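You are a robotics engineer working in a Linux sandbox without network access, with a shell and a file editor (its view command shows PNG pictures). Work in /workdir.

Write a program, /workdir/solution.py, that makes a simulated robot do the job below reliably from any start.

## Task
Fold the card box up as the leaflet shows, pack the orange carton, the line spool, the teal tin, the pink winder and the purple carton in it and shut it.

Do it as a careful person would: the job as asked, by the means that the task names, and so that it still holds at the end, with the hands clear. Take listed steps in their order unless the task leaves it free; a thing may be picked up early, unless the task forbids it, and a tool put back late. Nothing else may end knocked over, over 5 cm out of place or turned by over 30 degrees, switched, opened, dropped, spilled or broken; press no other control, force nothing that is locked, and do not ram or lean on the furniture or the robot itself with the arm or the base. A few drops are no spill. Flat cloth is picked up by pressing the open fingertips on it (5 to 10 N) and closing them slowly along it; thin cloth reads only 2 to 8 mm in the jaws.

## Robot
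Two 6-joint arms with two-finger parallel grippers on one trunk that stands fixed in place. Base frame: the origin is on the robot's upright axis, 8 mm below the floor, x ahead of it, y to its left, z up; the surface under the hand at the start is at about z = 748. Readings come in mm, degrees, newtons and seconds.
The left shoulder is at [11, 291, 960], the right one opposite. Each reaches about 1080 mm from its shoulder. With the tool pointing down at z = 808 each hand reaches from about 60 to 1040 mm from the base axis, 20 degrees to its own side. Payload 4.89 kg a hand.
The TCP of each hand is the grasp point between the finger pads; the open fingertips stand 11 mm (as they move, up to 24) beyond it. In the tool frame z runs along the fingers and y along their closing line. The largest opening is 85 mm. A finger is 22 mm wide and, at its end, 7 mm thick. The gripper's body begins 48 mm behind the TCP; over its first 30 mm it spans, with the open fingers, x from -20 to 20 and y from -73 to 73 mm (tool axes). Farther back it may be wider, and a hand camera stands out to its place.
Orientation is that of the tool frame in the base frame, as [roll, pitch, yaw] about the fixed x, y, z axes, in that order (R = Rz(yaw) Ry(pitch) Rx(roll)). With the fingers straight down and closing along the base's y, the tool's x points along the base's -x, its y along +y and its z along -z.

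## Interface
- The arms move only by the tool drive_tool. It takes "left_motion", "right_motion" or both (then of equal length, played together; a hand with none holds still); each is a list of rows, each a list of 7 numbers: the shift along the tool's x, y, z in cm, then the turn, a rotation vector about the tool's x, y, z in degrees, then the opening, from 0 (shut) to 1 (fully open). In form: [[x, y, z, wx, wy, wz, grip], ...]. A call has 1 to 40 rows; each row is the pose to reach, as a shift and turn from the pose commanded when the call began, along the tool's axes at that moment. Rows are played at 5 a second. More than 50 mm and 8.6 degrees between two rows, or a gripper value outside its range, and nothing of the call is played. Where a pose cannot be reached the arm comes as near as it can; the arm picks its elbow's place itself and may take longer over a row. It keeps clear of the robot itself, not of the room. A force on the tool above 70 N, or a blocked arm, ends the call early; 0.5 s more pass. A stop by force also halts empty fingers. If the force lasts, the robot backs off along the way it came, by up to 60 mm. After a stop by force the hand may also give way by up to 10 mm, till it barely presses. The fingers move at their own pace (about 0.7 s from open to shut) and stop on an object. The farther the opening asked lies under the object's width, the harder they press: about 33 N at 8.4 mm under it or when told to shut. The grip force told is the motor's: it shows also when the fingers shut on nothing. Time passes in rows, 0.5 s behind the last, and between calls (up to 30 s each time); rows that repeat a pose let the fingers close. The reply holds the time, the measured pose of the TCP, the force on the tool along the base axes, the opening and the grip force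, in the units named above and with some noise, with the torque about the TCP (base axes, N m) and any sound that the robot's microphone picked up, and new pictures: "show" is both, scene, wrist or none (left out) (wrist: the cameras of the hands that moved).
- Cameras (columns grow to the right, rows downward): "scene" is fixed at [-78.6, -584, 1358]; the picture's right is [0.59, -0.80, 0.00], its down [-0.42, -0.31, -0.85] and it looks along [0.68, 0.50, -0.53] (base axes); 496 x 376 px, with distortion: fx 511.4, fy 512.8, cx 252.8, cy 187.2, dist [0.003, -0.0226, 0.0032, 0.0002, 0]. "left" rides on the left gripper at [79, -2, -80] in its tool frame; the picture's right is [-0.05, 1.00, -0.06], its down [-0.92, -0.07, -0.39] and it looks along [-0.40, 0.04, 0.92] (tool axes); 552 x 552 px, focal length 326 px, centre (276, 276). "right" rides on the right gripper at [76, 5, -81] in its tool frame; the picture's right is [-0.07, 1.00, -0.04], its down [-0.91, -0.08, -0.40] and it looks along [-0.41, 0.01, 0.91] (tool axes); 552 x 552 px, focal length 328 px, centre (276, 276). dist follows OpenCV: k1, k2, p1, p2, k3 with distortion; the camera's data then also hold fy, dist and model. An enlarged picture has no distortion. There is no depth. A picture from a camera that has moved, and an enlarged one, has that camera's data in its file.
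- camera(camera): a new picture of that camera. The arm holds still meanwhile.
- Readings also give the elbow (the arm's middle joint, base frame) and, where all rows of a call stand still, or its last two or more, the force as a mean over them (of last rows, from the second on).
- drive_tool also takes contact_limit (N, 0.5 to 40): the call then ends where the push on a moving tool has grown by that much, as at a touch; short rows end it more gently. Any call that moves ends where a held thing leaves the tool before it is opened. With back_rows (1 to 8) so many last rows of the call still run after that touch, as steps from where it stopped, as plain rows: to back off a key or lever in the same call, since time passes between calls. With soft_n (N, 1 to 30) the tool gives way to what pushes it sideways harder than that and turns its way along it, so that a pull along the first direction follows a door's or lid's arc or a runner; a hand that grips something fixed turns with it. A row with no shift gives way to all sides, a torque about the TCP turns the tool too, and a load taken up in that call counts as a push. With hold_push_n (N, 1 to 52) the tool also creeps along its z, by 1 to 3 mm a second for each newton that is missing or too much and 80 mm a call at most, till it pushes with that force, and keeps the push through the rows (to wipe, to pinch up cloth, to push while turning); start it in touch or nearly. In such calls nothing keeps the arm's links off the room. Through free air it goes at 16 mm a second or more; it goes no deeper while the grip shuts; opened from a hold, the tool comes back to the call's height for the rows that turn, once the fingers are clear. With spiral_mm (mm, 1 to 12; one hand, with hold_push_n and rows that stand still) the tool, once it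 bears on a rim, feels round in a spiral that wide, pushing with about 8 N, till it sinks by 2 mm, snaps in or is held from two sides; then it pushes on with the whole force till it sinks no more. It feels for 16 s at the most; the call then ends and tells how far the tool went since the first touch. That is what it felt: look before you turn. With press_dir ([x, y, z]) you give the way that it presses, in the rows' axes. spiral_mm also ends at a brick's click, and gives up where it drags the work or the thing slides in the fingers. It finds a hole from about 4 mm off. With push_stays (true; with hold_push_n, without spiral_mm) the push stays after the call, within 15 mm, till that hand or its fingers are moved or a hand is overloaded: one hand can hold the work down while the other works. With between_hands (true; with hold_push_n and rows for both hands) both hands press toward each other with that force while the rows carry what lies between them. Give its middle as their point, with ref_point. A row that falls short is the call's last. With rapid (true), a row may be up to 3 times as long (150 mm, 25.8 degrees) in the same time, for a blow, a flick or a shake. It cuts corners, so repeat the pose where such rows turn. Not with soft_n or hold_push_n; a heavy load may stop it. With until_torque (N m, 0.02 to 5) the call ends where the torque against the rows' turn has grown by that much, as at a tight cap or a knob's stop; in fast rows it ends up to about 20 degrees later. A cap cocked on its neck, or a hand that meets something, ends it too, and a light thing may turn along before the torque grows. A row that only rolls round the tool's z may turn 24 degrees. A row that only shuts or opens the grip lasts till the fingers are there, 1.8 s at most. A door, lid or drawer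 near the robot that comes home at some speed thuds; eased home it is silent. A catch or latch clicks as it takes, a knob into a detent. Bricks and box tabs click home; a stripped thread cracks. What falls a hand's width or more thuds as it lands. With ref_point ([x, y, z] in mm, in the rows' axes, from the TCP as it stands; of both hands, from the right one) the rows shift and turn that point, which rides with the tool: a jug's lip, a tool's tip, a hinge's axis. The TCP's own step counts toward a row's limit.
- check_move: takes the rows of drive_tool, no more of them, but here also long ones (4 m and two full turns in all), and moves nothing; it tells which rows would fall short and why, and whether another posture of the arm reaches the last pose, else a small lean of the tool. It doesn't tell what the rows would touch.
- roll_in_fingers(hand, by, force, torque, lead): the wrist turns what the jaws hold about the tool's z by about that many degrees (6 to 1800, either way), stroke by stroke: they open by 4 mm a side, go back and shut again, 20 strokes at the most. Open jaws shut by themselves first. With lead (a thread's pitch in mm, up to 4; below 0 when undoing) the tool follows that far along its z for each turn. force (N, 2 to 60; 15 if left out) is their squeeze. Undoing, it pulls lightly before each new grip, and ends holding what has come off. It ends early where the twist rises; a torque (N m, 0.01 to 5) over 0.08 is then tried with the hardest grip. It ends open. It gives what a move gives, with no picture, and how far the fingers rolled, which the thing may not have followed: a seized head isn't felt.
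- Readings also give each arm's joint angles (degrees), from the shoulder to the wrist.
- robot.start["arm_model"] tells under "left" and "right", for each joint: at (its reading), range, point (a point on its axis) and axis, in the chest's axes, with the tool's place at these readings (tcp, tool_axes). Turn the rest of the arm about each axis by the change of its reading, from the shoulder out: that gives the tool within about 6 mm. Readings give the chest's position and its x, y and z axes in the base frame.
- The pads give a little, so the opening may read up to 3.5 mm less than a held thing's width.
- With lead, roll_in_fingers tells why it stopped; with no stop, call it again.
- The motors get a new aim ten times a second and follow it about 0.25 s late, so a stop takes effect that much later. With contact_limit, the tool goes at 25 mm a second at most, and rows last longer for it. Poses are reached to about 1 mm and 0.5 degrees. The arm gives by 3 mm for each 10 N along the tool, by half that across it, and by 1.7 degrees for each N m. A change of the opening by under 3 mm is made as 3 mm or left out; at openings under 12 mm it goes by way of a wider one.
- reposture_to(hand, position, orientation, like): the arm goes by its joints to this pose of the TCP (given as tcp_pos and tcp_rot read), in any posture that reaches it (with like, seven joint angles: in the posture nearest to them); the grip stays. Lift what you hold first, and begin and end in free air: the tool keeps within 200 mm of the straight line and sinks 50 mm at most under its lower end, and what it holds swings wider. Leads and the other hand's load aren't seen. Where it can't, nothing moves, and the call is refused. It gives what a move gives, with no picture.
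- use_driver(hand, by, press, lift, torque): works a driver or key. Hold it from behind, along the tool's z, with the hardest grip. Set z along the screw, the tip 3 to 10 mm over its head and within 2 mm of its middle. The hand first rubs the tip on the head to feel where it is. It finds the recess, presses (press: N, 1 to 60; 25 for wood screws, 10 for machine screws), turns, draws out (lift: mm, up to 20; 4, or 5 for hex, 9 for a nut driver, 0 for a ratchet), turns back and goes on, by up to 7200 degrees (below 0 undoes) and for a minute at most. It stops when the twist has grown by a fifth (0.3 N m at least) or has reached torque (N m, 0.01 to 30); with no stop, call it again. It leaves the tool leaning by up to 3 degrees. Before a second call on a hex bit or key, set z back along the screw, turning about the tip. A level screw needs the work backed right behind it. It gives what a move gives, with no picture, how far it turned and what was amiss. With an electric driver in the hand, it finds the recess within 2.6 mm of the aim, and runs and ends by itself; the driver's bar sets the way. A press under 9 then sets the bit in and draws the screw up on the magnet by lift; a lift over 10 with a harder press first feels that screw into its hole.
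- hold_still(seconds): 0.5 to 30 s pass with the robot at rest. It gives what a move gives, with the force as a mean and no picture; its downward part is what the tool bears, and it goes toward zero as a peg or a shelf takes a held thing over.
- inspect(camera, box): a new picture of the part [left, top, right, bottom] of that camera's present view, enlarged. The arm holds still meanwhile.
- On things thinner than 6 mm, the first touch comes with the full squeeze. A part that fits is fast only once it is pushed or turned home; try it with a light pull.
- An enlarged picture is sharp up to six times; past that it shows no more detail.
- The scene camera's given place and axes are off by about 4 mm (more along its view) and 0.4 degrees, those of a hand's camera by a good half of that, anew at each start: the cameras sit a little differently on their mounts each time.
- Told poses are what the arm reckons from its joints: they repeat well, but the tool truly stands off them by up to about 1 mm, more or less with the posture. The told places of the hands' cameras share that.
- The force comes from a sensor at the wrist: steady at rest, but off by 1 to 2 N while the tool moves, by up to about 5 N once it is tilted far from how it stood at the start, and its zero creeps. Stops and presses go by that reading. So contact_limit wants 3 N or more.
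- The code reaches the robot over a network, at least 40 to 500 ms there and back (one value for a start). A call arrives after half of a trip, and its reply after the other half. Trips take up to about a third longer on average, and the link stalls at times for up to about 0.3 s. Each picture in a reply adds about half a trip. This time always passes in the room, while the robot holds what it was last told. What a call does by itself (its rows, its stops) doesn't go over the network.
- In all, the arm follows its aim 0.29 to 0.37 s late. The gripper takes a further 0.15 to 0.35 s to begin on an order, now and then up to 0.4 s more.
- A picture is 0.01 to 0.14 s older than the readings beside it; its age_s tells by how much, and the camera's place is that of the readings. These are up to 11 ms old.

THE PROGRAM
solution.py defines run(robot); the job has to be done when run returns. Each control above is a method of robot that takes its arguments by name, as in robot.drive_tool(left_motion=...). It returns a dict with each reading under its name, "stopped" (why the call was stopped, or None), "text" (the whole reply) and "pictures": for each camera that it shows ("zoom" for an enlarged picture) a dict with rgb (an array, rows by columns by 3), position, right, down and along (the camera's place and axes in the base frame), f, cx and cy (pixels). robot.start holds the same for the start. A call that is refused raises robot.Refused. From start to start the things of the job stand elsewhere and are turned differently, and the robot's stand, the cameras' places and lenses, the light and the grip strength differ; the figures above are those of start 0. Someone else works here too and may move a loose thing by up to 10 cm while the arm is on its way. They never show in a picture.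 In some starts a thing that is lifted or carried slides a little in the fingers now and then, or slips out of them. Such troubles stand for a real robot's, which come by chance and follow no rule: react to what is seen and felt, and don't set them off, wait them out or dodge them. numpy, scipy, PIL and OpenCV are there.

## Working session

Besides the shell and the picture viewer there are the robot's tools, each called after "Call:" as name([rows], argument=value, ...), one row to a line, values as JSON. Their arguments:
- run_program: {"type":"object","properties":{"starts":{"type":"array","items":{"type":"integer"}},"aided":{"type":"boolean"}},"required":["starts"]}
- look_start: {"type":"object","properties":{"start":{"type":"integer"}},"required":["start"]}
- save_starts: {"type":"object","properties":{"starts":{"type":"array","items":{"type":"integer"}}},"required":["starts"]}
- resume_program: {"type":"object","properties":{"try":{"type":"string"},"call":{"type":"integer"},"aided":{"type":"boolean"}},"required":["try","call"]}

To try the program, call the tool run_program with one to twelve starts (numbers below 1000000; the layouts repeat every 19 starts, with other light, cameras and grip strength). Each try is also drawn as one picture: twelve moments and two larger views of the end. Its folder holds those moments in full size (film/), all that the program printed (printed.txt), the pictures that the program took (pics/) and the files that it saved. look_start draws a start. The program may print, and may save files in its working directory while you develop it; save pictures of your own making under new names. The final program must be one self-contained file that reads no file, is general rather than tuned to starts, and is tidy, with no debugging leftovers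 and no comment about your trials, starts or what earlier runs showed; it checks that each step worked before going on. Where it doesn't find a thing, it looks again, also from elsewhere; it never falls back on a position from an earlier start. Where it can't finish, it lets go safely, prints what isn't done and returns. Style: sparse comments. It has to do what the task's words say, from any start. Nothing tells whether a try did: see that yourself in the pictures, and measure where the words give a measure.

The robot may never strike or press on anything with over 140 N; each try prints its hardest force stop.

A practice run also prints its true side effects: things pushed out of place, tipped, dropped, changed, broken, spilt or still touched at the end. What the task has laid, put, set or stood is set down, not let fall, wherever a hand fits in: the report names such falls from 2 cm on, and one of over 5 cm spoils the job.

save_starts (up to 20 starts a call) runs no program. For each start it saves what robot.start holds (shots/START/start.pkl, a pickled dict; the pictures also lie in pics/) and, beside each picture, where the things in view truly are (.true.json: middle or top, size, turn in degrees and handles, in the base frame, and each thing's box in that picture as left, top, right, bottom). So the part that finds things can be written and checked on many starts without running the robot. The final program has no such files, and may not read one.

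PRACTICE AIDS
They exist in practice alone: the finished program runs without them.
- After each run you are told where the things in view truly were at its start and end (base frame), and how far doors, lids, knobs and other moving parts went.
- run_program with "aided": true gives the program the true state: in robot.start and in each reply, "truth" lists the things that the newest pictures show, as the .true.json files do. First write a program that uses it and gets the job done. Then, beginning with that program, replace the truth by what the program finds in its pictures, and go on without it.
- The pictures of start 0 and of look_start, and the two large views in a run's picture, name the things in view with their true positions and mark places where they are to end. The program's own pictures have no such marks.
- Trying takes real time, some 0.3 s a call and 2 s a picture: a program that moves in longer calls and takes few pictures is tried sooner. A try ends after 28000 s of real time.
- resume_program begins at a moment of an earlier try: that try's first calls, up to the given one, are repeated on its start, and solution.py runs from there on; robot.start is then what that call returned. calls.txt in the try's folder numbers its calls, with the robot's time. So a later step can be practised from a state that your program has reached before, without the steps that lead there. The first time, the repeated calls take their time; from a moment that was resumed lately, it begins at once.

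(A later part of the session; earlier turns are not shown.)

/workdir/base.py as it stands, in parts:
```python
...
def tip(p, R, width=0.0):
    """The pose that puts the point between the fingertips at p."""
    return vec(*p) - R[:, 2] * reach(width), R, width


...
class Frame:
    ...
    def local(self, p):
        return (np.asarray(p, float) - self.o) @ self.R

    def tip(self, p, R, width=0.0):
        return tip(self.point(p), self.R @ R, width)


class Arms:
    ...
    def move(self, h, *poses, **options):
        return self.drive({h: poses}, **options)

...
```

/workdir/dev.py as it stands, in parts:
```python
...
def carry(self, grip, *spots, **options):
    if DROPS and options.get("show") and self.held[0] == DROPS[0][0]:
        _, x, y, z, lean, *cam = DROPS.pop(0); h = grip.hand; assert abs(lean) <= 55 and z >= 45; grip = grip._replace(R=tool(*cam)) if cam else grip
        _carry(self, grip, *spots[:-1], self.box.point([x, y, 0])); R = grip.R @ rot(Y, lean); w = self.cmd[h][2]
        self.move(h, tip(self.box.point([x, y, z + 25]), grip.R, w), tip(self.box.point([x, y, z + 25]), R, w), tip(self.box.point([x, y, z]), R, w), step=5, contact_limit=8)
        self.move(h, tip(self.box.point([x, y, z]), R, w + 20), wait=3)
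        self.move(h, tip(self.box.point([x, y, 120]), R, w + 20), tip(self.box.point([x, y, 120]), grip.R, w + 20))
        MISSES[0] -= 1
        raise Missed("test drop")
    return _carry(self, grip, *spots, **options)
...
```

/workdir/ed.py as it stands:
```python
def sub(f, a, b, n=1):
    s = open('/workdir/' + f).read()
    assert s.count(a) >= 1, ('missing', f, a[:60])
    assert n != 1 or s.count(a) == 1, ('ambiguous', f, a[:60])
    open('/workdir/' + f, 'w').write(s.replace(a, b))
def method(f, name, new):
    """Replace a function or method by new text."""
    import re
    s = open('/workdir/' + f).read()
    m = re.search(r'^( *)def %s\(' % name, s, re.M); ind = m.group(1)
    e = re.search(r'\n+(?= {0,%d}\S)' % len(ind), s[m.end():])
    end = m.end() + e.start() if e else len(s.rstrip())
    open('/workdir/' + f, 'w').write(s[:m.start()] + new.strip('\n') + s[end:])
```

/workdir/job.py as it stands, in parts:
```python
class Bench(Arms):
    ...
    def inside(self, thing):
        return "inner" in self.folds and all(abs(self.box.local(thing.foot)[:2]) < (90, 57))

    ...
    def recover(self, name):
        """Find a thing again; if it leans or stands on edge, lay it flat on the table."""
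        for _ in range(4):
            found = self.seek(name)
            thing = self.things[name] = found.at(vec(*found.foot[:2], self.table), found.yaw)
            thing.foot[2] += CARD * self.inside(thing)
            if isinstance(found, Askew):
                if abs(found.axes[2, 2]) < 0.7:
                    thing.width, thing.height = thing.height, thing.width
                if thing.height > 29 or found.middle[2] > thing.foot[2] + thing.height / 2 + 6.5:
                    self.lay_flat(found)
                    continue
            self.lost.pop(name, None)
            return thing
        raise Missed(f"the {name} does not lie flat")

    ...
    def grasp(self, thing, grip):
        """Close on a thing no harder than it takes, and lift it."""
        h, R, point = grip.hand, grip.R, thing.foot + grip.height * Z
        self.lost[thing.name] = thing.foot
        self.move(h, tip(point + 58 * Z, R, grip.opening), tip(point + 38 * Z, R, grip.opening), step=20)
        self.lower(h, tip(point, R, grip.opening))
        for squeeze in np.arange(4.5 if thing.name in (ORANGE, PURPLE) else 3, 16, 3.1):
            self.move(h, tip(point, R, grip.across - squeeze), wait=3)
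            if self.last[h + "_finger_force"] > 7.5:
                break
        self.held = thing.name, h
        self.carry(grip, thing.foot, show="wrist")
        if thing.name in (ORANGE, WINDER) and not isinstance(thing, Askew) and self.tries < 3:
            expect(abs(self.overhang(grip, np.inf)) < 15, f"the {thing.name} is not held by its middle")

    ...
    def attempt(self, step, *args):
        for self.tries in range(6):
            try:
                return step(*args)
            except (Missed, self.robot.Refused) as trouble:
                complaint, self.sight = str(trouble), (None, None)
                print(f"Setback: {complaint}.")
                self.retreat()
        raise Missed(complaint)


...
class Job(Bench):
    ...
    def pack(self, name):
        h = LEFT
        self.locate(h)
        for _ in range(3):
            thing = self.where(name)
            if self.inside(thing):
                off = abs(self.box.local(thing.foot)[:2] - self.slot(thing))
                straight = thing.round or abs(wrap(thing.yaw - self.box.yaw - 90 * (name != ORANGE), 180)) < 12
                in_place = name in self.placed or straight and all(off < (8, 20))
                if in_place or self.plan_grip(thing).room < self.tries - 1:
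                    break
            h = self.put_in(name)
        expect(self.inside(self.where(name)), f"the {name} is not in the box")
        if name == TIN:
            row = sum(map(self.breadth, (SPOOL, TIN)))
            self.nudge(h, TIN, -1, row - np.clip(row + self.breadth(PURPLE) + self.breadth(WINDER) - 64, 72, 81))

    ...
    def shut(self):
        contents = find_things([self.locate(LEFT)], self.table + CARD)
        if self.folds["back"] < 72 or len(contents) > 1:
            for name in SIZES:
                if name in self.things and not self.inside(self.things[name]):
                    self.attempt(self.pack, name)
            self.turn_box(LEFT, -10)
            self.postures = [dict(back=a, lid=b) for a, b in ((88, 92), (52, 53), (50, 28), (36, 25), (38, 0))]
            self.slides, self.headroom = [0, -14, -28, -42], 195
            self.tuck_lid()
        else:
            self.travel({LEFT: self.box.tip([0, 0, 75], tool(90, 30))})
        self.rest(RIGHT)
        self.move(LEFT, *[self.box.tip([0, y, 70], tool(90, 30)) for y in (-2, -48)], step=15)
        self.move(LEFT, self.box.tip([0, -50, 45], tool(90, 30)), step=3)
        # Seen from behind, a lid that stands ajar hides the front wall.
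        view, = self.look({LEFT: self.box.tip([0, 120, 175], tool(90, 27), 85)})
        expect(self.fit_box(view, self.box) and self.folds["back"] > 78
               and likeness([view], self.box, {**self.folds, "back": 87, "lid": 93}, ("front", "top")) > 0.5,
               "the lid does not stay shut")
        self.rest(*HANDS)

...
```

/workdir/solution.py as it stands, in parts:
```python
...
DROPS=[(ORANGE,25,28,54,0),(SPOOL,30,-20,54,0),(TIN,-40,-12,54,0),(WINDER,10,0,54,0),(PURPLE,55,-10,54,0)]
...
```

```bash
cd /workdir && sed -e 's/| .*box\[/| box[/' runs/081_start1926/log.txt | grep -E "==|MISSED|solid|OFF|lower<|things .* e-?[0-9]" | grep -v "unseen" | uniq | cut -c1-180
```

```text
== step 12 pack the orange carton call 248
254 t780 lower<grasp<grasp R[275.6,35.9,7.8] F[-0,0,0] w46.6/0
   MISSED 259 pack ('orange carton',) test drop
   solid orange carton true ('115,26,36', 35) fit ('116,27,37', 36, 'doubt 0.65')
276 t842 lower<grasp<grasp R[115.7,26.4,26.8] F[1,-0,1] w48.5/0
291 t888 lower<grasp<grasp R[291.1,-22.9,7.8] F[-0,-0,2] w46.6/0
   things oran[-33,34,57 y0 e1,0]
   things oran[-32,35,14 y0 e0,-0]
== step 13 pack the line spool call 299
302 t918 lower<grasp<grasp R[332.4,133.9,7.0] F[-1,-1,1] w70.3/0
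   MISSED 307 pack ('line spool',) test drop
   things oran[-30,35,14 y0 e0,-1] line[67,-10,29 TILT49 e-3,-2]
   solid line on the spool true ('67,-10,29', 49) fit None
   solid line spool true ('67,-10,29', 49) fit None
== step 14 pack the teal tin call 318
   things oran[-30,35,14 y0 e0,-1] line[67,-9,29 TILT49 e-3,-3]
322 t972 lower<grasp<grasp L[-178.8,36.1,7.0] F[0,1,-0] w60.3/0
   MISSED 327 pack ('teal tin',) test drop
   solid teal tin true ('-77,-1,25', 88) fit None
   MISSED 342 pack ('teal tin',) the teal tin is not to be seen
   solid teal tin true ('-77,-1,25', 88) fit None
   MISSED 353 pack ('teal tin',) the teal tin is not to be seen
   solid teal tin true ('-77,-2,25', 88) fit None
   MISSED 364 pack ('teal tin',) the teal tin is not to be seen
   solid teal tin true ('-76,-1,25', 88) fit ('-78,-1,21', 89, 'doubt 1.00')
373 t1148 lower<grasp<grasp L[-77.9,-1.0,25.4] F[1,0,0] w59.9/0
388 t1184 lower<grasp<grasp L[-163.6,-29.8,7.5] F[-0,1,0] w59.9/0
   things oran[-31,35,14 y0 e-0,-0] line[59,-12,13 e-0,0] teal[-3,-10,14 e-0,-0]
== step 15 pack the pink winder call 396
399 t1212 lower<grasp<grasp L[-264.0,206.2,7.2] F[0,-0,0] w39.6/0
   MISSED 404 pack ('pink winder',) test drop
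   solid pink winder true ('-52,-6,22', 51) fit ('-51,-6,21', 35, 'doubt 0.36')
417 t1257 lower<grasp<grasp L[-51.2,-5.9,13.7] F[0,1,-1] w37.4/0
435 t1294 lower<grasp<grasp L[-212.2,-17.1,6.8] F[-0,0,-0] w40.3/0
   things oran[-34,38,14 y0 e1,-1] line[54,-9,13 e-0,-0] teal[2,-9,14 e-0,0] pink[-47,-12,15 y-7 TILT90 e-1,-1]
== step 16 pack the purple carton call 443
447 t1322 lower<grasp<grasp R[170.9,336.2,7.3] F[-1,1,2] w67.3/0
   MISSED 452 pack ('purple carton',) test drop
   solid purple carton true ('76,27,35', 74) fit ('75,28,33', 75, 'doubt 0.31')
467 t1376 lower<grasp<grasp R[75.3,28.0,37.2] F[-1,-0,2] w79.2/0
484 t1413 lower<grasp<grasp R[233.6,74.8,6.8] F[-1,-0,2] w67.0/0
   things oran[-32,39,14 y0 e1,0] line[58,-7,13 e-0,-0] teal[4,-6,14 e-0,0] pink[-44,-10,15 y21 TILT90 e-1,-0] purp[53,35,23 y-7 TILT37 e2,-0]
   solid purple carton true ('53,35,23', 37) fit ('53,36,21', 42, 'doubt 0.31')
500 t1452 lower<grasp<grasp L[53.5,35.7,33.8] F[-1,0,1] w55.1/0
   MISSED 500 pack ('purple carton',) the fingers met something
   things oran[-32,40,14 y0 e1,-1] line[57,-7,13 e0,-0] teal[3,-6,14 e1,-1] pink[-44,-9,15 y22 TILT90 e-0,-2] purp[53,35,23 y-6 TILT37 e3,-1]
   solid purple carton true ('53,35,23', 37) fit ('53,36,21', 43, 'doubt 0.33')
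512 t1486 lower<grasp<grasp L[52.2,36.1,33.6] F[-1,0,1] w56.2/0
   MISSED 512 pack ('purple carton',) the fingers met something
   things oran[-31,40,14 y0 e-0,-1] line[58,-7,13 e-0,-0] teal[4,-7,14 e0,0] pink[-44,-10,15 y22 TILT90 e-1,-1] purp[53,35,23 y-7 TILT37 e2,-1]
   solid purple carton true ('53,35,23', 37) fit ('53,36,20', 43, 'doubt 0.33')
524 t1526 lower<grasp<grasp L[52.9,35.5,33.8] F[-0,1,1] w55.9/0
   MISSED 524 pack ('purple carton',) the fingers met something
   things oran[-31,39,14 y0 e0,-0] line[57,-7,13 e0,-0] teal[4,-6,14 e0,-1] pink[-44,-10,15 y23 TILT90 e-1,-1] purp[53,35,23 y-6 TILT37 e2,-1]
   solid purple carton true ('53,35,23', 37) fit ('52,35,20', 49, 'doubt 0.40')
536 t1559 lower<grasp<grasp L[51.9,36.2,33.5] F[-1,0,1] w56.2/0
   MISSED 536 pack ('purple carton',) the fingers met something
   things oran[-32,40,14 y0 e1,-0] line[57,-7,13 e-0,-0] teal[3,-6,14 e0,-0] pink[-45,-10,15 y23 TILT90 e0,-1] purp[52,35,23 y-6 TILT36 e2,-1]
   solid purple carton true ('52,35,23', 36) fit ('52,36,20', 41, 'doubt 0.41')
547 t1588 lower<grasp<grasp R[52.2,35.6,34.2] F[0,-0,3] w55.1/1
   MISSED 547 pack ('purple carton',) the fingers met something
```

```bash
cd /workdir && grep -E "^25[5-9] |^26[0-3] |fit " runs/081_start1926/log.txt | sed -e 's/| .*box\[/| box[/' | head -12 | cut -c1-160; python3 - <<'E'
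from ed import *
sub('dev.py','if DROPS and options.get("show") and','if DROPS and sys._getframe(1).f_code.co_name == "put_in" and')
E
./mk 076_start1926:12 'DROPS=[(ORANGE,25,28,54,0),(SPOOL,30,-20,54,0),(TIN,-40,-12,54,0),(WINDER,10,0,54,0),(PURPLE,55,-10,54,0)]' 'MAXMISS=9'
```

```text
   fit True like 0.62/0.76 at 646,5,735 270 back 33 err 1.2,1.7,-0.0
255 t782 grasp<grasp<put_in R[275.6,35.8,7.7] F[-0,-0,0] w25.9/17
256 t785 carry<carry<grasp R[24.6,28.1,55.2] F[0,-1,1] w25.9/17
257 t788 carry<grasp<grasp R[25.9,28.2,53.8] F[0,0,2] w25.9/17
258 t790 carry<grasp<grasp R[26.0,28.2,53.7] F[-0,0,2] w42.5/0
259 t792 carry<grasp<grasp R[25.3,27.6,119.9] F[0,-0,0] w42.5/0
260 t794 retreat R[25.4,27.6,121.2] F[0,0,1] w50.3/0
261 t795 retreat R[25.3,27.9,168.9] F[0,0,0] w50.3/0
262 t798 travel<rest<look_down R[280.6,42.3,170.3] F[-1,-0,1] w0.0/35
263 t801 travel<look<look_down L[9.7,82.2,202.9] F[0,-0,-0] w85.1/0 | box[-77,7,3] -5.0 tilt0
   fit False like 0.00/0.03 at 646,5,735 270 back 33 err -76.8,6.8,-5.0
   fit True like 0.38/0.60 at 651,83,735 265 back 33 err 1.1,1.7,-0.3
resume 076_start1926 call 248
```

Call:
resume_program(try="076_start1926", call=248, aided=true)

```text
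start 1926: the program ran to its end; ended at 1275 s after 200 calls; force stops 0; side effects: pink winder was let fall 4 cm into its place; purple carton was let fall 3 cm into its place; picture: runs/082_start1926/film.png
truly, at the start (base frame, mm): card box middle [790.0, 29.0, 738.0], turned -63.0 degrees; orange carton middle [685.0, -253.0, 746.0], turned -99.0 degrees; card box inside top [792.0, 29.0, 739.0], turned -63.0 degrees; line spool middle [748.0, -161.0, 745.0], turned -39.0 degrees; teal tin middle [717.0, 291.0, 746.0], turned -31.0 degrees; pink winder middle [854.0, 272.0, 746.0], turned -115.0 degrees; purple carton middle [850.0, -132.0, 747.0], turned 174.0 degrees; card box left back ear middle [810.0, 162.0, 738.0], turned to 0.0 degrees (shut 90.0, open 0.0); card box left side middle [740.0, 127.0, 738.0], turned to 0.0 degrees (shut 90.0, open 0.0); card box left front ear middle [670.0, 91.0, 738.0], turned to 0.0 degrees (shut 90.0, open 0.0); card box left lid wing middle [882.0, 188.0, 738.0], turned to 0.0 degrees (shut 90.0, open 0.0); card box inner wall middle [681.0, -27.0, 738.0], turned to 0.0 degrees (shut 90.0, open 0.0); card box wall top middle [701.0, -17.0, 738.0], turned to -0.0 degrees (shut 90.0, open 0.0); card box right front ear middle [769.0, -106.0, 738.0], turned to 0.0 degrees (shut 90.0, open 0.0); card box back wall middle [860.0, 64.0, 738.0], turned to -0.0 degrees (shut 90.0, open 0.0); card box front wall middle [720.0, -7.0, 738.0], turned to -0.0 degrees (shut 90.0, open 0.0)
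truly, at the end (base frame, mm): card box middle [637.0, 2.0, 738.0], turned -95.0 degrees; orange carton middle [673.0, 31.0, 749.0], turned -95.0 degrees; card box inside top [639.0, 2.0, 739.0], turned -95.0 degrees; line spool middle [628.0, 60.0, 748.0], turned -100.0 degrees; teal tin middle [625.0, 14.0, 749.0], turned -177.0 degrees; pink winder middle [632.0, -29.0, 750.0], turned -140.0 degrees; purple carton middle [618.0, -70.0, 757.0], turned 175.0 degrees; card box right side middle [629.0, -88.0, 757.0], turned to 92.0 degrees (shut 90.0, open 0.0); card box wall top middle [581.0, 7.0, 776.0], turned to 91.7 degrees (shut 90.0, open 0.0); card box right back ear middle [685.0, -71.0, 756.0], turned to 93.2 degrees (shut 90.0, open 0.0); card box right lid wing middle [758.0, -95.0, 803.0], turned to 93.1 degrees (shut 90.0, open 0.0); card box inner wall middle [585.0, 6.0, 757.0], turned to 87.3 degrees (shut 90.0, open 0.0); card box front wall middle [578.0, 7.0, 757.0], turned to 89.2 degrees (shut 90.0, open 0.0); card box back wall middle [711.0, -4.0, 749.0], turned to 34.5 degrees (shut 90.0, open 0.0); card box lid middle [771.0, -9.0, 790.0], turned to 0.0 degrees (shut 90.0, open 0.0); card box lid flap middle [814.0, -13.0, 835.0], turned to 63.6 degrees (shut 90.0, open 0.0)
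truly, parts that move: card box left back ear turns from 90 (shut) to 0 (open) degrees: 0 at the start, 0 to 94.2 on the way, 94.2 at the end; card box left side turns from 90 (shut) to 0 (open) degrees: 0 at the start, 0 to 89.3 on the way, 89.3 at the end; card box left front ear turns from 90 (shut) to 0 (open) degrees: 0 at the start, 0 to 89.5 on the way, 89.5 at the end; card box left lid wing turns from 90 (shut) to 0 (open) degrees: 0 at the start, 0 to 92.9 on the way, 92.9 at the end; card box inner wall turns from 90 (shut) to 0 (open) degrees: 0 at the start, 0 to 91 on the way, 87.3 at the end; card box wall top turns from 90 (shut) to 0 (open) degrees: -0 at the start, -0 to 91.7 on the way, 91.7 at the end; card box right front ear turns from 90 (shut) to 0 (open) degrees: 0 at the start, 0 to 89.5 on the way, 89.5 at the end; card box back wall turns from 90 (shut) to 0 (open) degrees: -0 at the start, -0 to 34.6 on the way, 34.5 at the end
Setback: test drop.
Setback: test drop.
Setback: test drop.
Setback: test drop.
Setback: test drop.
Setback: the fingers met something.
Setback: the fingers met something.
Setback: the fingers met something.
Setback: the fingers met something.
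Setback: the fingers met something.
ENDED in step 16 Missed('the fingers met something')
t=1275 BW=34 FW=89 IW=87 LBE=94 LFE=89 LLW=92 LS=89 LF=63 RBE=93 RFE=89 RLW=93 RS=92 WT=91
```

```bash
cd /workdir && sed -e 's/| .*box\[/| box[/' runs/082_start1926/log.txt | grep -E "==|MISSED|solid|OFF|lower<|things .* e-?[0-9]" | grep -v "unseen" | uniq | cut -c1-180
```

```text
== step 12 pack the orange carton call 248
254 t780 lower<grasp<grasp R[275.8,36.2,7.3] F[-0,-0,0] w46.6/0
   MISSED 260 pack ('orange carton',) test drop
   things oran[25,30,14 y0 e1,-0]
   things oran[25,30,14 y0 e0,1]
272 t824 lower<grasp<grasp R[25.8,31.3,10.0] F[0,-0,1] w34.8/0
   things oran[25,31,58 y0 e0,1]
   things oran[-33,35,58 y0 e0,-0]
   things oran[-32,34,14 y0 e1,-0]
== step 13 pack the line spool call 280
283 t850 lower<grasp<grasp R[264.4,112.0,7.4] F[0,0,2] w70.3/0
   MISSED 289 pack ('line spool',) test drop
   things oran[-32,35,14 y0 e1,-1] line[30,-21,13 e0,-0]
301 t896 lower<grasp<grasp R[29.9,-20.1,10.0] F[1,0,1] w70.3/0
   things oran[-32,35,14 y0 e0,-0] line[-47,-14,13 e-0,0]
== step 14 pack the teal tin call 309
313 t923 lower<grasp<grasp L[-285.8,68.9,7.1] F[0,-0,-0] w59.2/0
   MISSED 319 pack ('teal tin',) test drop
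   solid teal tin true ('-69,-10,32', 0) fit ('-69,-11,33', 18, 'doubt 0.44')
329 t960 lower<grasp<grasp L[-69.6,-11.1,25.1] F[0,-0,-1] w55.1/0
344 t999 lower<grasp<grasp L[-185.2,-25.5,6.8] F[-1,-1,0] w59.9/0
   things oran[-32,35,14 y0 e1,-0] line[-48,-12,13 e0,-1] teal[17,-11,14 e1,-0]
354 t1021 lower<nudge<pack L[54.0,-10.4,7.2] F[0,-0,0] w0.0/36
   things oran[-32,34,14 y0 e1,-1] line[-56,-12,13 e1,-0] teal[-11,-12,14 e1,-1]
== step 15 pack the pink winder call 357
360 t1036 lower<grasp<grasp L[-311.7,223.4,7.1] F[0,-0,-0] w40.3/0
   MISSED 366 pack ('pink winder',) test drop
   things oran[-32,35,14 y0 e1,-0] line[-56,-12,13 e1,-1] teal[-11,-12,14 e1,-1] pink[32,-2,15 y5 TILT90 e1,-1]
== step 16 pack the purple carton call 374
   things oran[-31,34,14 y0 e1,-0] line[-56,-12,13 e0,-0] teal[-11,-12,14 e1,-0] pink[32,-2,15 y5 TILT90 e0,-0]
380 t1088 lower<grasp<grasp R[241.9,230.7,6.8] F[-0,0,1] w68.1/0
   MISSED 386 pack ('purple carton',) test drop
   solid purple carton true ('74,-11,22', 90) fit ('73,-10,19', 88, 'doubt 0.97')
398 t1132 lower<grasp<grasp R[73.2,-10.2,33.3] F[0,1,2] w57.0/0
   MISSED 398 pack ('purple carton',) the fingers met something
   solid purple carton true ('73,-11,22', 90) fit ('74,-10,18', 89, 'doubt 0.88')
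410 t1168 lower<grasp<grasp R[74.8,-9.7,34.1] F[-0,0,3] w57.4/1
   MISSED 410 pack ('purple carton',) the fingers met something
   solid purple carton true ('74,-11,22', 90) fit ('74,-11,19', 90, 'doubt 0.70')
422 t1208 lower<grasp<grasp R[74.3,-9.6,33.9] F[-0,1,1] w57.4/0
   MISSED 422 pack ('purple carton',) the fingers met something
   solid purple carton true ('74,-13,22', 90) fit ('73,-13,18', 89, 'doubt 0.70')
434 t1239 lower<grasp<grasp R[73.2,-12.0,33.1] F[-1,1,1] w56.2/0
   MISSED 434 pack ('purple carton',) the fingers met something
   solid purple carton true ('74,-10,22', 90) fit ('73,-10,18', 86, 'doubt 0.76')
446 t1270 lower<grasp<grasp R[72.8,-10.0,33.8] F[-1,1,2] w56.2/0
   MISSED 446 pack ('purple carton',) the fingers met something
```

```bash
cd /workdir && python3 - <<'E'
from ed import *
sub('job.py','''                if thing.height > 29 or found.middle[2] > thing.foot[2] + thing.height / 2 + 6.5:
''','''                wedged = self.tries > 4 and self.inside(thing) and found.middle[2] < self.table + 23
                if not wedged and (thing.height > 29 or found.middle[2] > thing.foot[2] + thing.height / 2 + 6.5):
''')
sub('job.py','''if it leans or stands on edge, lay it flat on the table."""''','''if it leans or stands on edge, lay it flat, unless it is wedged low in the box."""''')
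sub('job.py','''        self.lost[thing.name] = thing.foot
        self.move(h, tip(point + 58 * Z''','''        if self.inside(thing):
            # Each new try keeps the fingers a little farther from the walls.
            point -= min(self.tries, 4) * self.box.R[:, :2] @ np.sign(self.box.local(point)[:2])
        self.lost[thing.name] = thing.foot
        self.move(h, tip(point + 58 * Z''')
sub('job.py','for self.tries in range(6):','for self.tries in range(7):')
E
awk 'length>120' job.py; ./mk 082_start1926:16 'DROPS=[(PURPLE,55,-10,54,0)]' 'MAXMISS=12'
```

```text
resume 082_start1926 call 374
```

Call:
resume_program(try="082_start1926", call=374, aided=true)

```text
start 1926: the program ran to its end; ended at 1243 s after 63 calls; force stops 0; side effects: none; picture: runs/083_start1926/film.png
truly, at the start (base frame, mm): card box middle [790.0, 29.0, 738.0], turned -63.0 degrees; orange carton middle [685.0, -253.0, 746.0], turned -99.0 degrees; card box inside top [792.0, 29.0, 739.0], turned -63.0 degrees; line spool middle [748.0, -161.0, 745.0], turned -39.0 degrees; teal tin middle [717.0, 291.0, 746.0], turned -31.0 degrees; pink winder middle [854.0, 272.0, 746.0], turned -115.0 degrees; purple carton middle [850.0, -132.0, 747.0], turned 174.0 degrees; card box left back ear middle [810.0, 162.0, 738.0], turned to 0.0 degrees (shut 90.0, open 0.0); card box left side middle [740.0, 127.0, 738.0], turned to 0.0 degrees (shut 90.0, open 0.0); card box left front ear middle [670.0, 91.0, 738.0], turned to 0.0 degrees (shut 90.0, open 0.0); card box left lid wing middle [882.0, 188.0, 738.0], turned to 0.0 degrees (shut 90.0, open 0.0); card box inner wall middle [681.0, -27.0, 738.0], turned to 0.0 degrees (shut 90.0, open 0.0); card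 box wall top middle [701.0, -17.0, 738.0], turned to -0.0 degrees (shut 90.0, open 0.0); card box right front ear middle [769.0, -106.0, 738.0], turned to 0.0 degrees (shut 90.0, open 0.0); card box back wall middle [860.0, 64.0, 738.0], turned to -0.0 degrees (shut 90.0, open 0.0); card box front wall middle [720.0, -7.0, 738.0], turned to -0.0 degrees (shut 90.0, open 0.0)
truly, at the end (base frame, mm): card box middle [717.0, -74.0, 738.0], turned -10.0 degrees; pink winder middle [867.0, 319.0, 746.0], turned -115.0 degrees; card box wall top middle [707.0, -129.0, 776.0], turned to 87.9 degrees (shut 90.0, open 0.0); card box front wall middle [706.0, -133.0, 757.0], turned to 89.2 degrees (shut 90.0, open 0.0); card box inner wall middle [707.0, -125.0, 758.0], turned to 91.0 degrees (shut 90.0, open 0.0); card box lid flap middle [708.0, -121.0, 760.0], turned to 85.2 degrees (shut 90.0, open 0.0); card box lid middle [718.0, -67.0, 775.0], turned to 94.1 degrees (shut 90.0, open 0.0); card box right lid wing middle [803.0, -85.0, 761.0], turned to 92.5 degrees (shut 90.0, open 0.0); card box right side middle [806.0, -90.0, 757.0], turned to 92.0 degrees (shut 90.0, open 0.0); card box left lid wing middle [633.0, -54.0, 761.0], turned to 92.0 degrees (shut 90.0, open 0.0); card box left side middle [627.0, -58.0, 757.0], turned to 89.4 degrees (shut 90.0, open 0.0); card box back wall middle [728.0, -15.0, 757.0], turned to 86.7 degrees (shut 90.0, open 0.0)
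truly, parts that move: card box left back ear turns from 90 (shut) to 0 (open) degrees: 0 at the start, 0 to 107.8 on the way, 89.2 at the end; card box left side turns from 90 (shut) to 0 (open) degrees: 0 at the start, 0 to 89.5 on the way, 89.4 at the end; card box left front ear turns from 90 (shut) to 0 (open) degrees: 0 at the start, 0 to 89.5 on the way, 89.5 at the end; card box left lid wing turns from 90 (shut) to 0 (open) degrees: 0 at the start, 0 to 92.9 on the way, 92 at the end; card box inner wall turns from 90 (shut) to 0 (open) degrees: 0 at the start, 0 to 91 on the way, 91 at the end; card box wall top turns from 90 (shut) to 0 (open) degrees: -0 at the start, -0 to 87.9 on the way, 87.9 at the end; card box right front ear turns from 90 (shut) to 0 (open) degrees: 0 at the start, 0 to 0 on the way, 0 at the end; card box back wall turns from 90 (shut) to 0 (open) degrees: -0 at the start, -0 to 91.6 on the way, 86.7 at the end
Setback: test drop.
finished
t=1242 BW=86 FW=89 IW=91 LBE=89 LFE=89 LLW=92 LS=89 LID=94 LF=85 RBE=89 RFE=89 RLW=92 RS=92 WT=87
```

```bash
cd /workdir && sed -e 's/| .*box\[/| box[/' runs/083_start1926/log.txt | grep -E "==|MISSED|solid|OFF|lower<|things .* e-?[0-9]" | grep -v "unseen" | uniq | cut -c1-200
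```

```text
== step 16 pack the purple carton call 374
   things oran[-31,35,14 y0 e1,-1] line[-50,-13,13 e1,-1]
380 t1089 lower<grasp<grasp R[241.3,230.1,7.3] F[0,0,1] w67.3/0
   MISSED 386 pack ('purple carton',) test drop
   things oran[-31,35,14 y0 e1,-1] line[-50,-13,13 e1,-0] purp[56,-10,15 y-1 e0,-1]
== step 17 shut the lid call 395
   things oran[-31,35,14 y0 e1,-1] line[-50,-13,13 e0,-0] purp[56,-10,15 y-1 e0,-1]
400 t1141 lower<grasp<grasp L[-191.0,-18.4,7.7] F[0,0,-0] w59.9/0
   things oran[-31,37,14 y1 e0,-1] line[-50,-12,13 e1,-1] teal[-2,-14,14 e-0,-0] purp[56,-10,15 y-1 e-0,-0]
410 t1164 lower<pinch<turn_box L[-91.1,15.0,27.2] F[0,1,0] w30.0/0
   things oran[-31,37,14 y2 e-0,-1] line[-49,-12,13 e-0,-1] teal[-2,-16,14 e-1,-0] purp[56,-14,15 y-2 e0,-1]
```

```bash
cd /workdir && python3 - <<'E'
from ed import *
sub('job.py','''                if name in self.things and not self.inside(self.things[name]):
                    self.attempt(self.pack, name)
''','''                if name not in contents and not self.tries:
                    self.recover(name)
                if name in self.lost or name in self.things and not self.inside(self.things[name]):
                    self.attempt(self.pack, name)
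''')
E
awk 'length>120' job.py; ./mk 082_start1926:16 076_start1926:12 'DROPS=[(WINDER,10,0,54,0),(PURPLE,55,-10,54,0)]' 'MAXMISS=12'
```

```text
resume 082_start1926 call 374
resume 076_start1926 call 248
```

Call:
resume_program(try="082_start1926", call=374, aided=true)

```text
start 1926: the program ran to its end; ended at 1746 s after 234 calls; force stops 0; side effects: none; picture: runs/084_start1926/film.png
truly, at the start (base frame, mm): card box middle [790.0, 29.0, 738.0], turned -63.0 degrees; orange carton middle [685.0, -253.0, 746.0], turned -99.0 degrees; card box inside top [792.0, 29.0, 739.0], turned -63.0 degrees; line spool middle [748.0, -161.0, 745.0], turned -39.0 degrees; teal tin middle [717.0, 291.0, 746.0], turned -31.0 degrees; pink winder middle [854.0, 272.0, 746.0], turned -115.0 degrees; purple carton middle [850.0, -132.0, 747.0], turned 174.0 degrees; card box left back ear middle [810.0, 162.0, 738.0], turned to 0.0 degrees (shut 90.0, open 0.0); card box left side middle [740.0, 127.0, 738.0], turned to 0.0 degrees (shut 90.0, open 0.0); card box left front ear middle [670.0, 91.0, 738.0], turned to 0.0 degrees (shut 90.0, open 0.0); card box left lid wing middle [882.0, 188.0, 738.0], turned to 0.0 degrees (shut 90.0, open 0.0); card box inner wall middle [681.0, -27.0, 738.0], turned to 0.0 degrees (shut 90.0, open 0.0); card box wall top middle [701.0, -17.0, 738.0], turned to -0.0 degrees (shut 90.0, open 0.0); card box right front ear middle [769.0, -106.0, 738.0], turned to 0.0 degrees (shut 90.0, open 0.0); card box back wall middle [860.0, 64.0, 738.0], turned to -0.0 degrees (shut 90.0, open 0.0); card box front wall middle [720.0, -7.0, 738.0], turned to -0.0 degrees (shut 90.0, open 0.0)
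truly, at the end (base frame, mm): card box middle [729.0, -91.0, 738.0], turned -11.0 degrees; orange carton middle [703.0, -59.0, 749.0], turned -6.0 degrees; card box inside top [729.0, -89.0, 739.0], turned -11.0 degrees; line spool middle [676.0, -96.0, 748.0], turned -11.0 degrees; teal tin middle [738.0, -104.0, 749.0], turned -88.0 degrees; pink winder middle [787.0, -72.0, 749.0], turned 79.0 degrees; purple carton middle [791.0, -117.0, 750.0], turned -101.0 degrees; card box lid flap middle [740.0, -34.0, 880.0], turned to 67.1 degrees (shut 90.0, open 0.0); card box lid middle [743.0, -15.0, 822.0], turned to 43.6 degrees (shut 90.0, open 0.0); card box left lid wing middle [656.0, -13.0, 823.0], turned to 92.8 degrees (shut 90.0, open 0.0); card box right lid wing middle [826.0, -45.0, 823.0], turned to 91.6 degrees (shut 90.0, open 0.0); card box wall top middle [719.0, -146.0, 776.0], turned to 89.0 degrees (shut 90.0, open 0.0); card box inner wall middle [719.0, -142.0, 757.0], turned to 89.9 degrees (shut 90.0, open 0.0); card box front wall middle [718.0, -149.0, 757.0], turned to 89.2 degrees (shut 90.0, open 0.0); card box back wall middle [742.0, -21.0, 753.0], turned to 51.9 degrees (shut 90.0, open 0.0); card box left back ear middle [670.0, -25.0, 757.0], turned to 95.0 degrees (shut 90.0, open 0.0)
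truly, parts that move: card box left back ear turns from 90 (shut) to 0 (open) degrees: 0 at the start, 0 to 111.2 on the way, 95 at the end; card box left side turns from 90 (shut) to 0 (open) degrees: 0 at the start, 0 to 89.4 on the way, 88.9 at the end; card box left front ear turns from 90 (shut) to 0 (open) degrees: 0 at the start, 0 to 89.5 on the way, 89.5 at the end; card box left lid wing turns from 90 (shut) to 0 (open) degrees: 0 at the start, 0 to 92.9 on the way, 92.8 at the end; card box inner wall turns from 90 (shut) to 0 (open) degrees: 0 at the start, 0 to 91 on the way, 89.9 at the end; card box wall top turns from 90 (shut) to 0 (open) degrees: -0 at the start, -0 to 89 on the way, 89 at the end; card box right front ear turns from 90 (shut) to 0 (open) degrees: 0 at the start, 0 to 89.5 on the way, 89.5 at the end; card box back wall turns from 90 (shut) to 0 (open) degrees: -0 at the start, -0 to 91.8 on the way, 51.9 at the end
Setback: test drop.
Setback: the lid does not come down.
Setback: the lid does not come down.
Setback: the lid does not come down.
Setback: the lid does not come down.
Setback: the lid does not come down.
Setback: the lid does not come down.
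Setback: the lid does not come down.
ENDED in step 17 Missed('the lid does not come down')
t=1746 BW=51 FW=89 IW=89 LBE=95 LFE=89 LLW=92 LS=88 LID=43 LF=67 RBE=94 RFE=89 RLW=91 RS=91 WT=89
```

Call:
resume_program(try="076_start1926", call=248, aided=true)

```text
start 1926: the program ran to its end; ended at 1262 s after 184 calls; force stops 0; side effects: none; picture: runs/085_start1926/film.png
truly, at the start (base frame, mm): card box middle [790.0, 29.0, 738.0], turned -63.0 degrees; orange carton middle [685.0, -253.0, 746.0], turned -99.0 degrees; card box inside top [792.0, 29.0, 739.0], turned -63.0 degrees; line spool middle [748.0, -161.0, 745.0], turned -39.0 degrees; teal tin middle [717.0, 291.0, 746.0], turned -31.0 degrees; pink winder middle [854.0, 272.0, 746.0], turned -115.0 degrees; purple carton middle [850.0, -132.0, 747.0], turned 174.0 degrees; card box left back ear middle [810.0, 162.0, 738.0], turned to 0.0 degrees (shut 90.0, open 0.0); card box left side middle [740.0, 127.0, 738.0], turned to 0.0 degrees (shut 90.0, open 0.0); card box left front ear middle [670.0, 91.0, 738.0], turned to 0.0 degrees (shut 90.0, open 0.0); card box left lid wing middle [882.0, 188.0, 738.0], turned to 0.0 degrees (shut 90.0, open 0.0); card box inner wall middle [681.0, -27.0, 738.0], turned to 0.0 degrees (shut 90.0, open 0.0); card box wall top middle [701.0, -17.0, 738.0], turned to -0.0 degrees (shut 90.0, open 0.0); card box right front ear middle [769.0, -106.0, 738.0], turned to 0.0 degrees (shut 90.0, open 0.0); card box back wall middle [860.0, 64.0, 738.0], turned to -0.0 degrees (shut 90.0, open 0.0); card box front wall middle [720.0, -7.0, 738.0], turned to -0.0 degrees (shut 90.0, open 0.0)
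truly, at the end (base frame, mm): card box middle [717.0, -75.0, 738.0], turned -10.0 degrees; card box wall top middle [707.0, -130.0, 776.0], turned to 92.5 degrees (shut 90.0, open 0.0); card box front wall middle [707.0, -133.0, 757.0], turned to 89.2 degrees (shut 90.0, open 0.0); card box inner wall middle [708.0, -126.0, 757.0], turned to 86.4 degrees (shut 90.0, open 0.0); card box lid flap middle [709.0, -122.0, 760.0], turned to 85.3 degrees (shut 90.0, open 0.0); card box lid middle [718.0, -68.0, 775.0], turned to 93.9 degrees (shut 90.0, open 0.0); card box right lid wing middle [803.0, -85.0, 762.0], turned to 92.6 degrees (shut 90.0, open 0.0); card box right side middle [807.0, -90.0, 757.0], turned to 92.0 degrees (shut 90.0, open 0.0); card box left side middle [627.0, -59.0, 757.0], turned to 89.5 degrees (shut 90.0, open 0.0); card box back wall middle [728.0, -15.0, 757.0], turned to 86.7 degrees (shut 90.0, open 0.0)
truly, parts that move: card box left back ear turns from 90 (shut) to 0 (open) degrees: 0 at the start, 0 to 105.1 on the way, 89.2 at the end; card box left side turns from 90 (shut) to 0 (open) degrees: 0 at the start, 0 to 89.5 on the way, 89.5 at the end; card box left front ear turns from 90 (shut) to 0 (open) degrees: 0 at the start, 0 to 89.5 on the way, 89.5 at the end; card box left lid wing turns from 90 (shut) to 0 (open) degrees: 0 at the start, 0 to 92.9 on the way, 92.2 at the end; card box inner wall turns from 90 (shut) to 0 (open) degrees: 0 at the start, 0 to 91 on the way, 86.4 at the end; card box wall top turns from 90 (shut) to 0 (open) degrees: -0 at the start, -0 to 92.5 on the way, 92.5 at the end; card box right front ear turns from 90 (shut) to 0 (open) degrees: 0 at the start, 0 to 89.5 on the way, 89.5 at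 the end; card box back wall turns from 90 (shut) to 0 (open) degrees: -0 at the start, -0 to 91.5 on the way, 86.7 at the end
Setback: stopped in row 10 (right hand): the held thing left the tool; the commanded pose is now the measured one.
Setback: test drop.
Setback: test drop.
Setback: the fingers met something.
Setback: the fingers met something.
finished
t=1262 BW=86 FW=89 IW=86 LBE=89 LFE=89 LLW=92 LS=89 LID=93 LF=85 RBE=89 RFE=89 RLW=92 RS=92 WT=92
```

```bash
cd /workdir && for r in 084 085; do echo "### $r"; sed -e 's/| .*box\[/| box[/' runs/${r}_start1926/log.txt | sed -n '/== step 1[56]/,$p' | grep -E "==|MISSED|solid|OFF|lower<|things .* e-?[0-9]" | grep -v "unseen" | uniq | cut -c1-200; done
```

```text
### 084
== step 16 pack the purple carton call 374
   things oran[-31,35,14 y0 e1,-1] line[-50,-13,13 e0,-0]
380 t1089 lower<grasp<grasp R[240.6,229.5,7.0] F[-0,-0,1] w68.1/0
   things oran[-32,35,14 y0 e1,0] line[-50,-12,13 e0,-0] purp[64,-10,15 y0 e0,0]
== step 17 shut the lid call 388
   things oran[-32,35,14 y0 e1,0] line[-50,-12,13 e0,-0] purp[64,-10,15 y0 e0,0]
   things oran[-32,35,14 y0 e1,-1] line[-50,-12,13 e1,-1] purp[64,-10,15 y0 e0,-0]
399 t1140 lower<grasp<grasp L[-191.5,-18.0,7.6] F[-0,-0,-0] w59.9/0
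   things oran[-32,35,14 y0 e1,-0] line[-52,-12,13 e1,-1] teal[10,-10,14 e0,-0] purp[64,-10,15 y0 e0,-0]
   solid pink winder true ('-313,224,11', 0) fit ('-313,224,10', 3, 'doubt 0.21')
   things oran[-31,35,14 y0 e1,-1] line[-52,-12,13 e1,-1] teal[10,-10,14 e-0,-0] purp[64,-10,15 y0 e0,-0]
417 t1187 lower<grasp<grasp L[-312.3,222.5,7.2] F[0,0,-0] w40.7/0
   MISSED 423 pack ('pink winder',) test drop
   solid pink winder true ('9,13,29', 34) fit ('9,13,28', 36, 'doubt 0.16')
434 t1230 lower<grasp<grasp R[8.1,11.9,31.6] F[-1,1,1] w85.1/0
449 t1268 lower<grasp<grasp R[188.0,-46.0,7.1] F[-2,1,1] w41.1/0
   things oran[-31,35,14 y0 e0,-0] line[-52,-13,13 e0,-0] teal[10,-11,14 e-0,0] pink[53,34,14 y0 e0,-0] purp[64,-11,15 y0 e-0,0]
   solid pink winder true ('53,34,14', 0) fit ('52,34,12', 87, 'doubt 0.67')
   things oran[-32,36,14 y0 e1,-1] line[-52,-12,13 e1,-1] teal[10,-10,14 e0,-0] pink[52,35,14 y0 e-0,-1] purp[64,-10,15 y0 e0,-0]
465 t1306 lower<pinch<turn_box L[-91.3,15.2,26.8] F[-0,0,-1] w29.6/0
   things oran[-31,35,14 y0 e0,0] line[-51,-14,13 e-0,0] teal[11,-12,14 e-1,0] pink[53,28,14 y-2 e0,-1] purp[64,-14,15 y0 e0,0]
   MISSED 484 shut () the lid does not come down
   things oran[-31,28,14 y4 e-0,-1] line[-51,-13,13 e-0,-1] teal[11,-10,14 e-1,-1] pink[54,29,14 y-2 e-0,-1] purp[64,-14,15 y0 e1,-0]
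   MISSED 504 shut () the lid does not come down
   things oran[-30,27,14 y4 e-0,-0] line[-51,-14,13 e-0,-0] teal[11,-11,14 e-1,0] pink[54,28,14 y-2 e-0,-0] purp[65,-14,15 y0 e1,-1]
   MISSED 524 shut () the lid does not come down
   things oran[-30,27,14 y4 e-0,-0] line[-51,-14,13 e0,-0] teal[12,-11,14 e-1,0] pink[54,28,14 y-1 e0,-0] purp[65,-14,15 y-1 e1,-0]
   MISSED 544 shut () the lid does not come down
   things oran[-31,28,14 y3 e0,-0] line[-51,-13,13 e-0,-0] teal[11,-9,14 e-0,-1] pink[54,30,14 y-1 e-0,-0] purp[65,-13,15 y-1 e1,-0]
   MISSED 564 shut () the lid does not come down
   things oran[-31,28,14 y3 e0,-0] line[-51,-13,13 e0,0] teal[11,-9,14 e-0,-0] pink[54,31,14 y-1 e0,-0] purp[66,-13,15 y-1 e0,-1]
   MISSED 584 shut () the lid does not come down
   things oran[-31,28,14 y4 e-0,-0] line[-52,-13,13 e0,-1] teal[11,-9,14 e0,-1] pink[54,30,14 y0 e-0,0] purp[66,-14,15 y0 e1,-0]
   MISSED 604 shut () the lid does not come down
### 085
== step 15 pack the pink winder call 305
308 t919 lower<grasp<grasp L[-312.0,219.9,7.2] F[-0,0,-0] w40.0/0
   MISSED 314 pack ('pink winder',) test drop
   things oran[-32,35,14 y0 e1,-1] line[-56,-13,13 e1,-1] teal[-11,-9,14 e0,-1] pink[38,-4,15 y5 TILT90 e0,-1]
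325 t962 lower<grasp<grasp R[37.6,-0.6,10.2] F[-1,1,1] w29.6/0
   things oran[-32,35,14 y0 e-0,-0] line[-57,-13,13 e0,-1] teal[-12,-9,14 e0,-0] pink[62,-1,15 y5 TILT90 e1,-0]
== step 16 pack the purple carton call 334
337 t989 lower<grasp<grasp R[237.9,231.9,7.5] F[-0,1,2] w67.0/0
   MISSED 343 pack ('purple carton',) test drop
   things oran[-32,35,14 y0 e0,-1] line[-57,-13,13 e1,-1] teal[-12,-9,14 e0,-0] pink[62,-1,15 y-38 TILT90 e1,-1] purp[21,-8,24 y-2 TILT131 e-1,-2]
   solid purple carton true ('21,-8,24', 131) fit ('21,-7,21', 52, 'doubt 0.26')
355 t1034 lower<grasp<grasp R[20.4,-4.9,34.2] F[-0,-0,2] w67.3/0
   MISSED 355 pack ('purple carton',) the fingers met something
   things oran[-32,35,14 y0 e0,-0] line[-56,-14,13 e0,-0] teal[-12,-9,14 e0,-0] pink[63,-1,15 y-39 TILT90 e0,-0] purp[21,-7,24 y-3 TILT132 e-1,-2]
   solid purple carton true ('21,-7,24', 132) fit ('21,-7,22', 52, 'doubt 0.29')
367 t1070 lower<grasp<grasp R[19.0,-4.7,33.2] F[-0,1,1] w67.3/0
   MISSED 367 pack ('purple carton',) the fingers met something
   things oran[-32,35,14 y0 e1,-1] line[-56,-13,13 e1,-0] teal[-11,-9,14 e0,0] pink[63,0,15 y-39 TILT90 e0,-1] purp[21,-7,24 y-2 TILT132 e0,-2]
   solid purple carton true ('21,-7,24', 132) fit ('21,-7,22', 52, 'doubt 0.28')
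379 t1111 lower<grasp<grasp R[18.5,-3.5,26.5] F[-0,1,2] w61.0/0
394 t1151 lower<grasp<grasp R[185.3,-40.9,7.4] F[-0,1,2] w67.3/0
   things oran[-33,35,14 y0 e1,-0] line[-56,-13,13 e0,0] teal[-11,-9,14 e-0,0] pink[63,0,15 y-39 TILT90 e1,-0] purp[33,-10,15 y0 TILT180 e-0,-0]
== step 17 shut the lid call 402
   things oran[-33,35,14 y0 e1,-0] line[-56,-13,13 e0,0] teal[-11,-9,14 e-0,0] pink[63,0,15 y-39 TILT90 e1,-0] purp[33,-10,15 y0 TILT180 e-0,-0]
405 t1186 lower<pinch<turn_box L[-92.0,15.6,27.2] F[-0,1,-0] w30.0/0
   things oran[-32,35,14 y0 e-0,-1] line[-56,-14,13 e0,0] teal[-11,-9,14 e-0,-0] pink[62,-7,15 y-39 TILT90 e-0,-0] purp[32,-12,15 y0 TILT180 e-0,-1]
```

```bash
cd /workdir && ./mk final && awk 'length>120' solution.py | wc -l && grep -n "open(\|pickle\|truth\|log(\"" solution.py; md5sum solution.py && mkdir -p old/v86 && cp base.py see.py things.py job.py solution.py old/v86/ && diff old/v71/solution.py solution.py | grep -c '^>'
```

```text
0
6c4950ae564967abe5ca341cb9994055  solution.py
44
```

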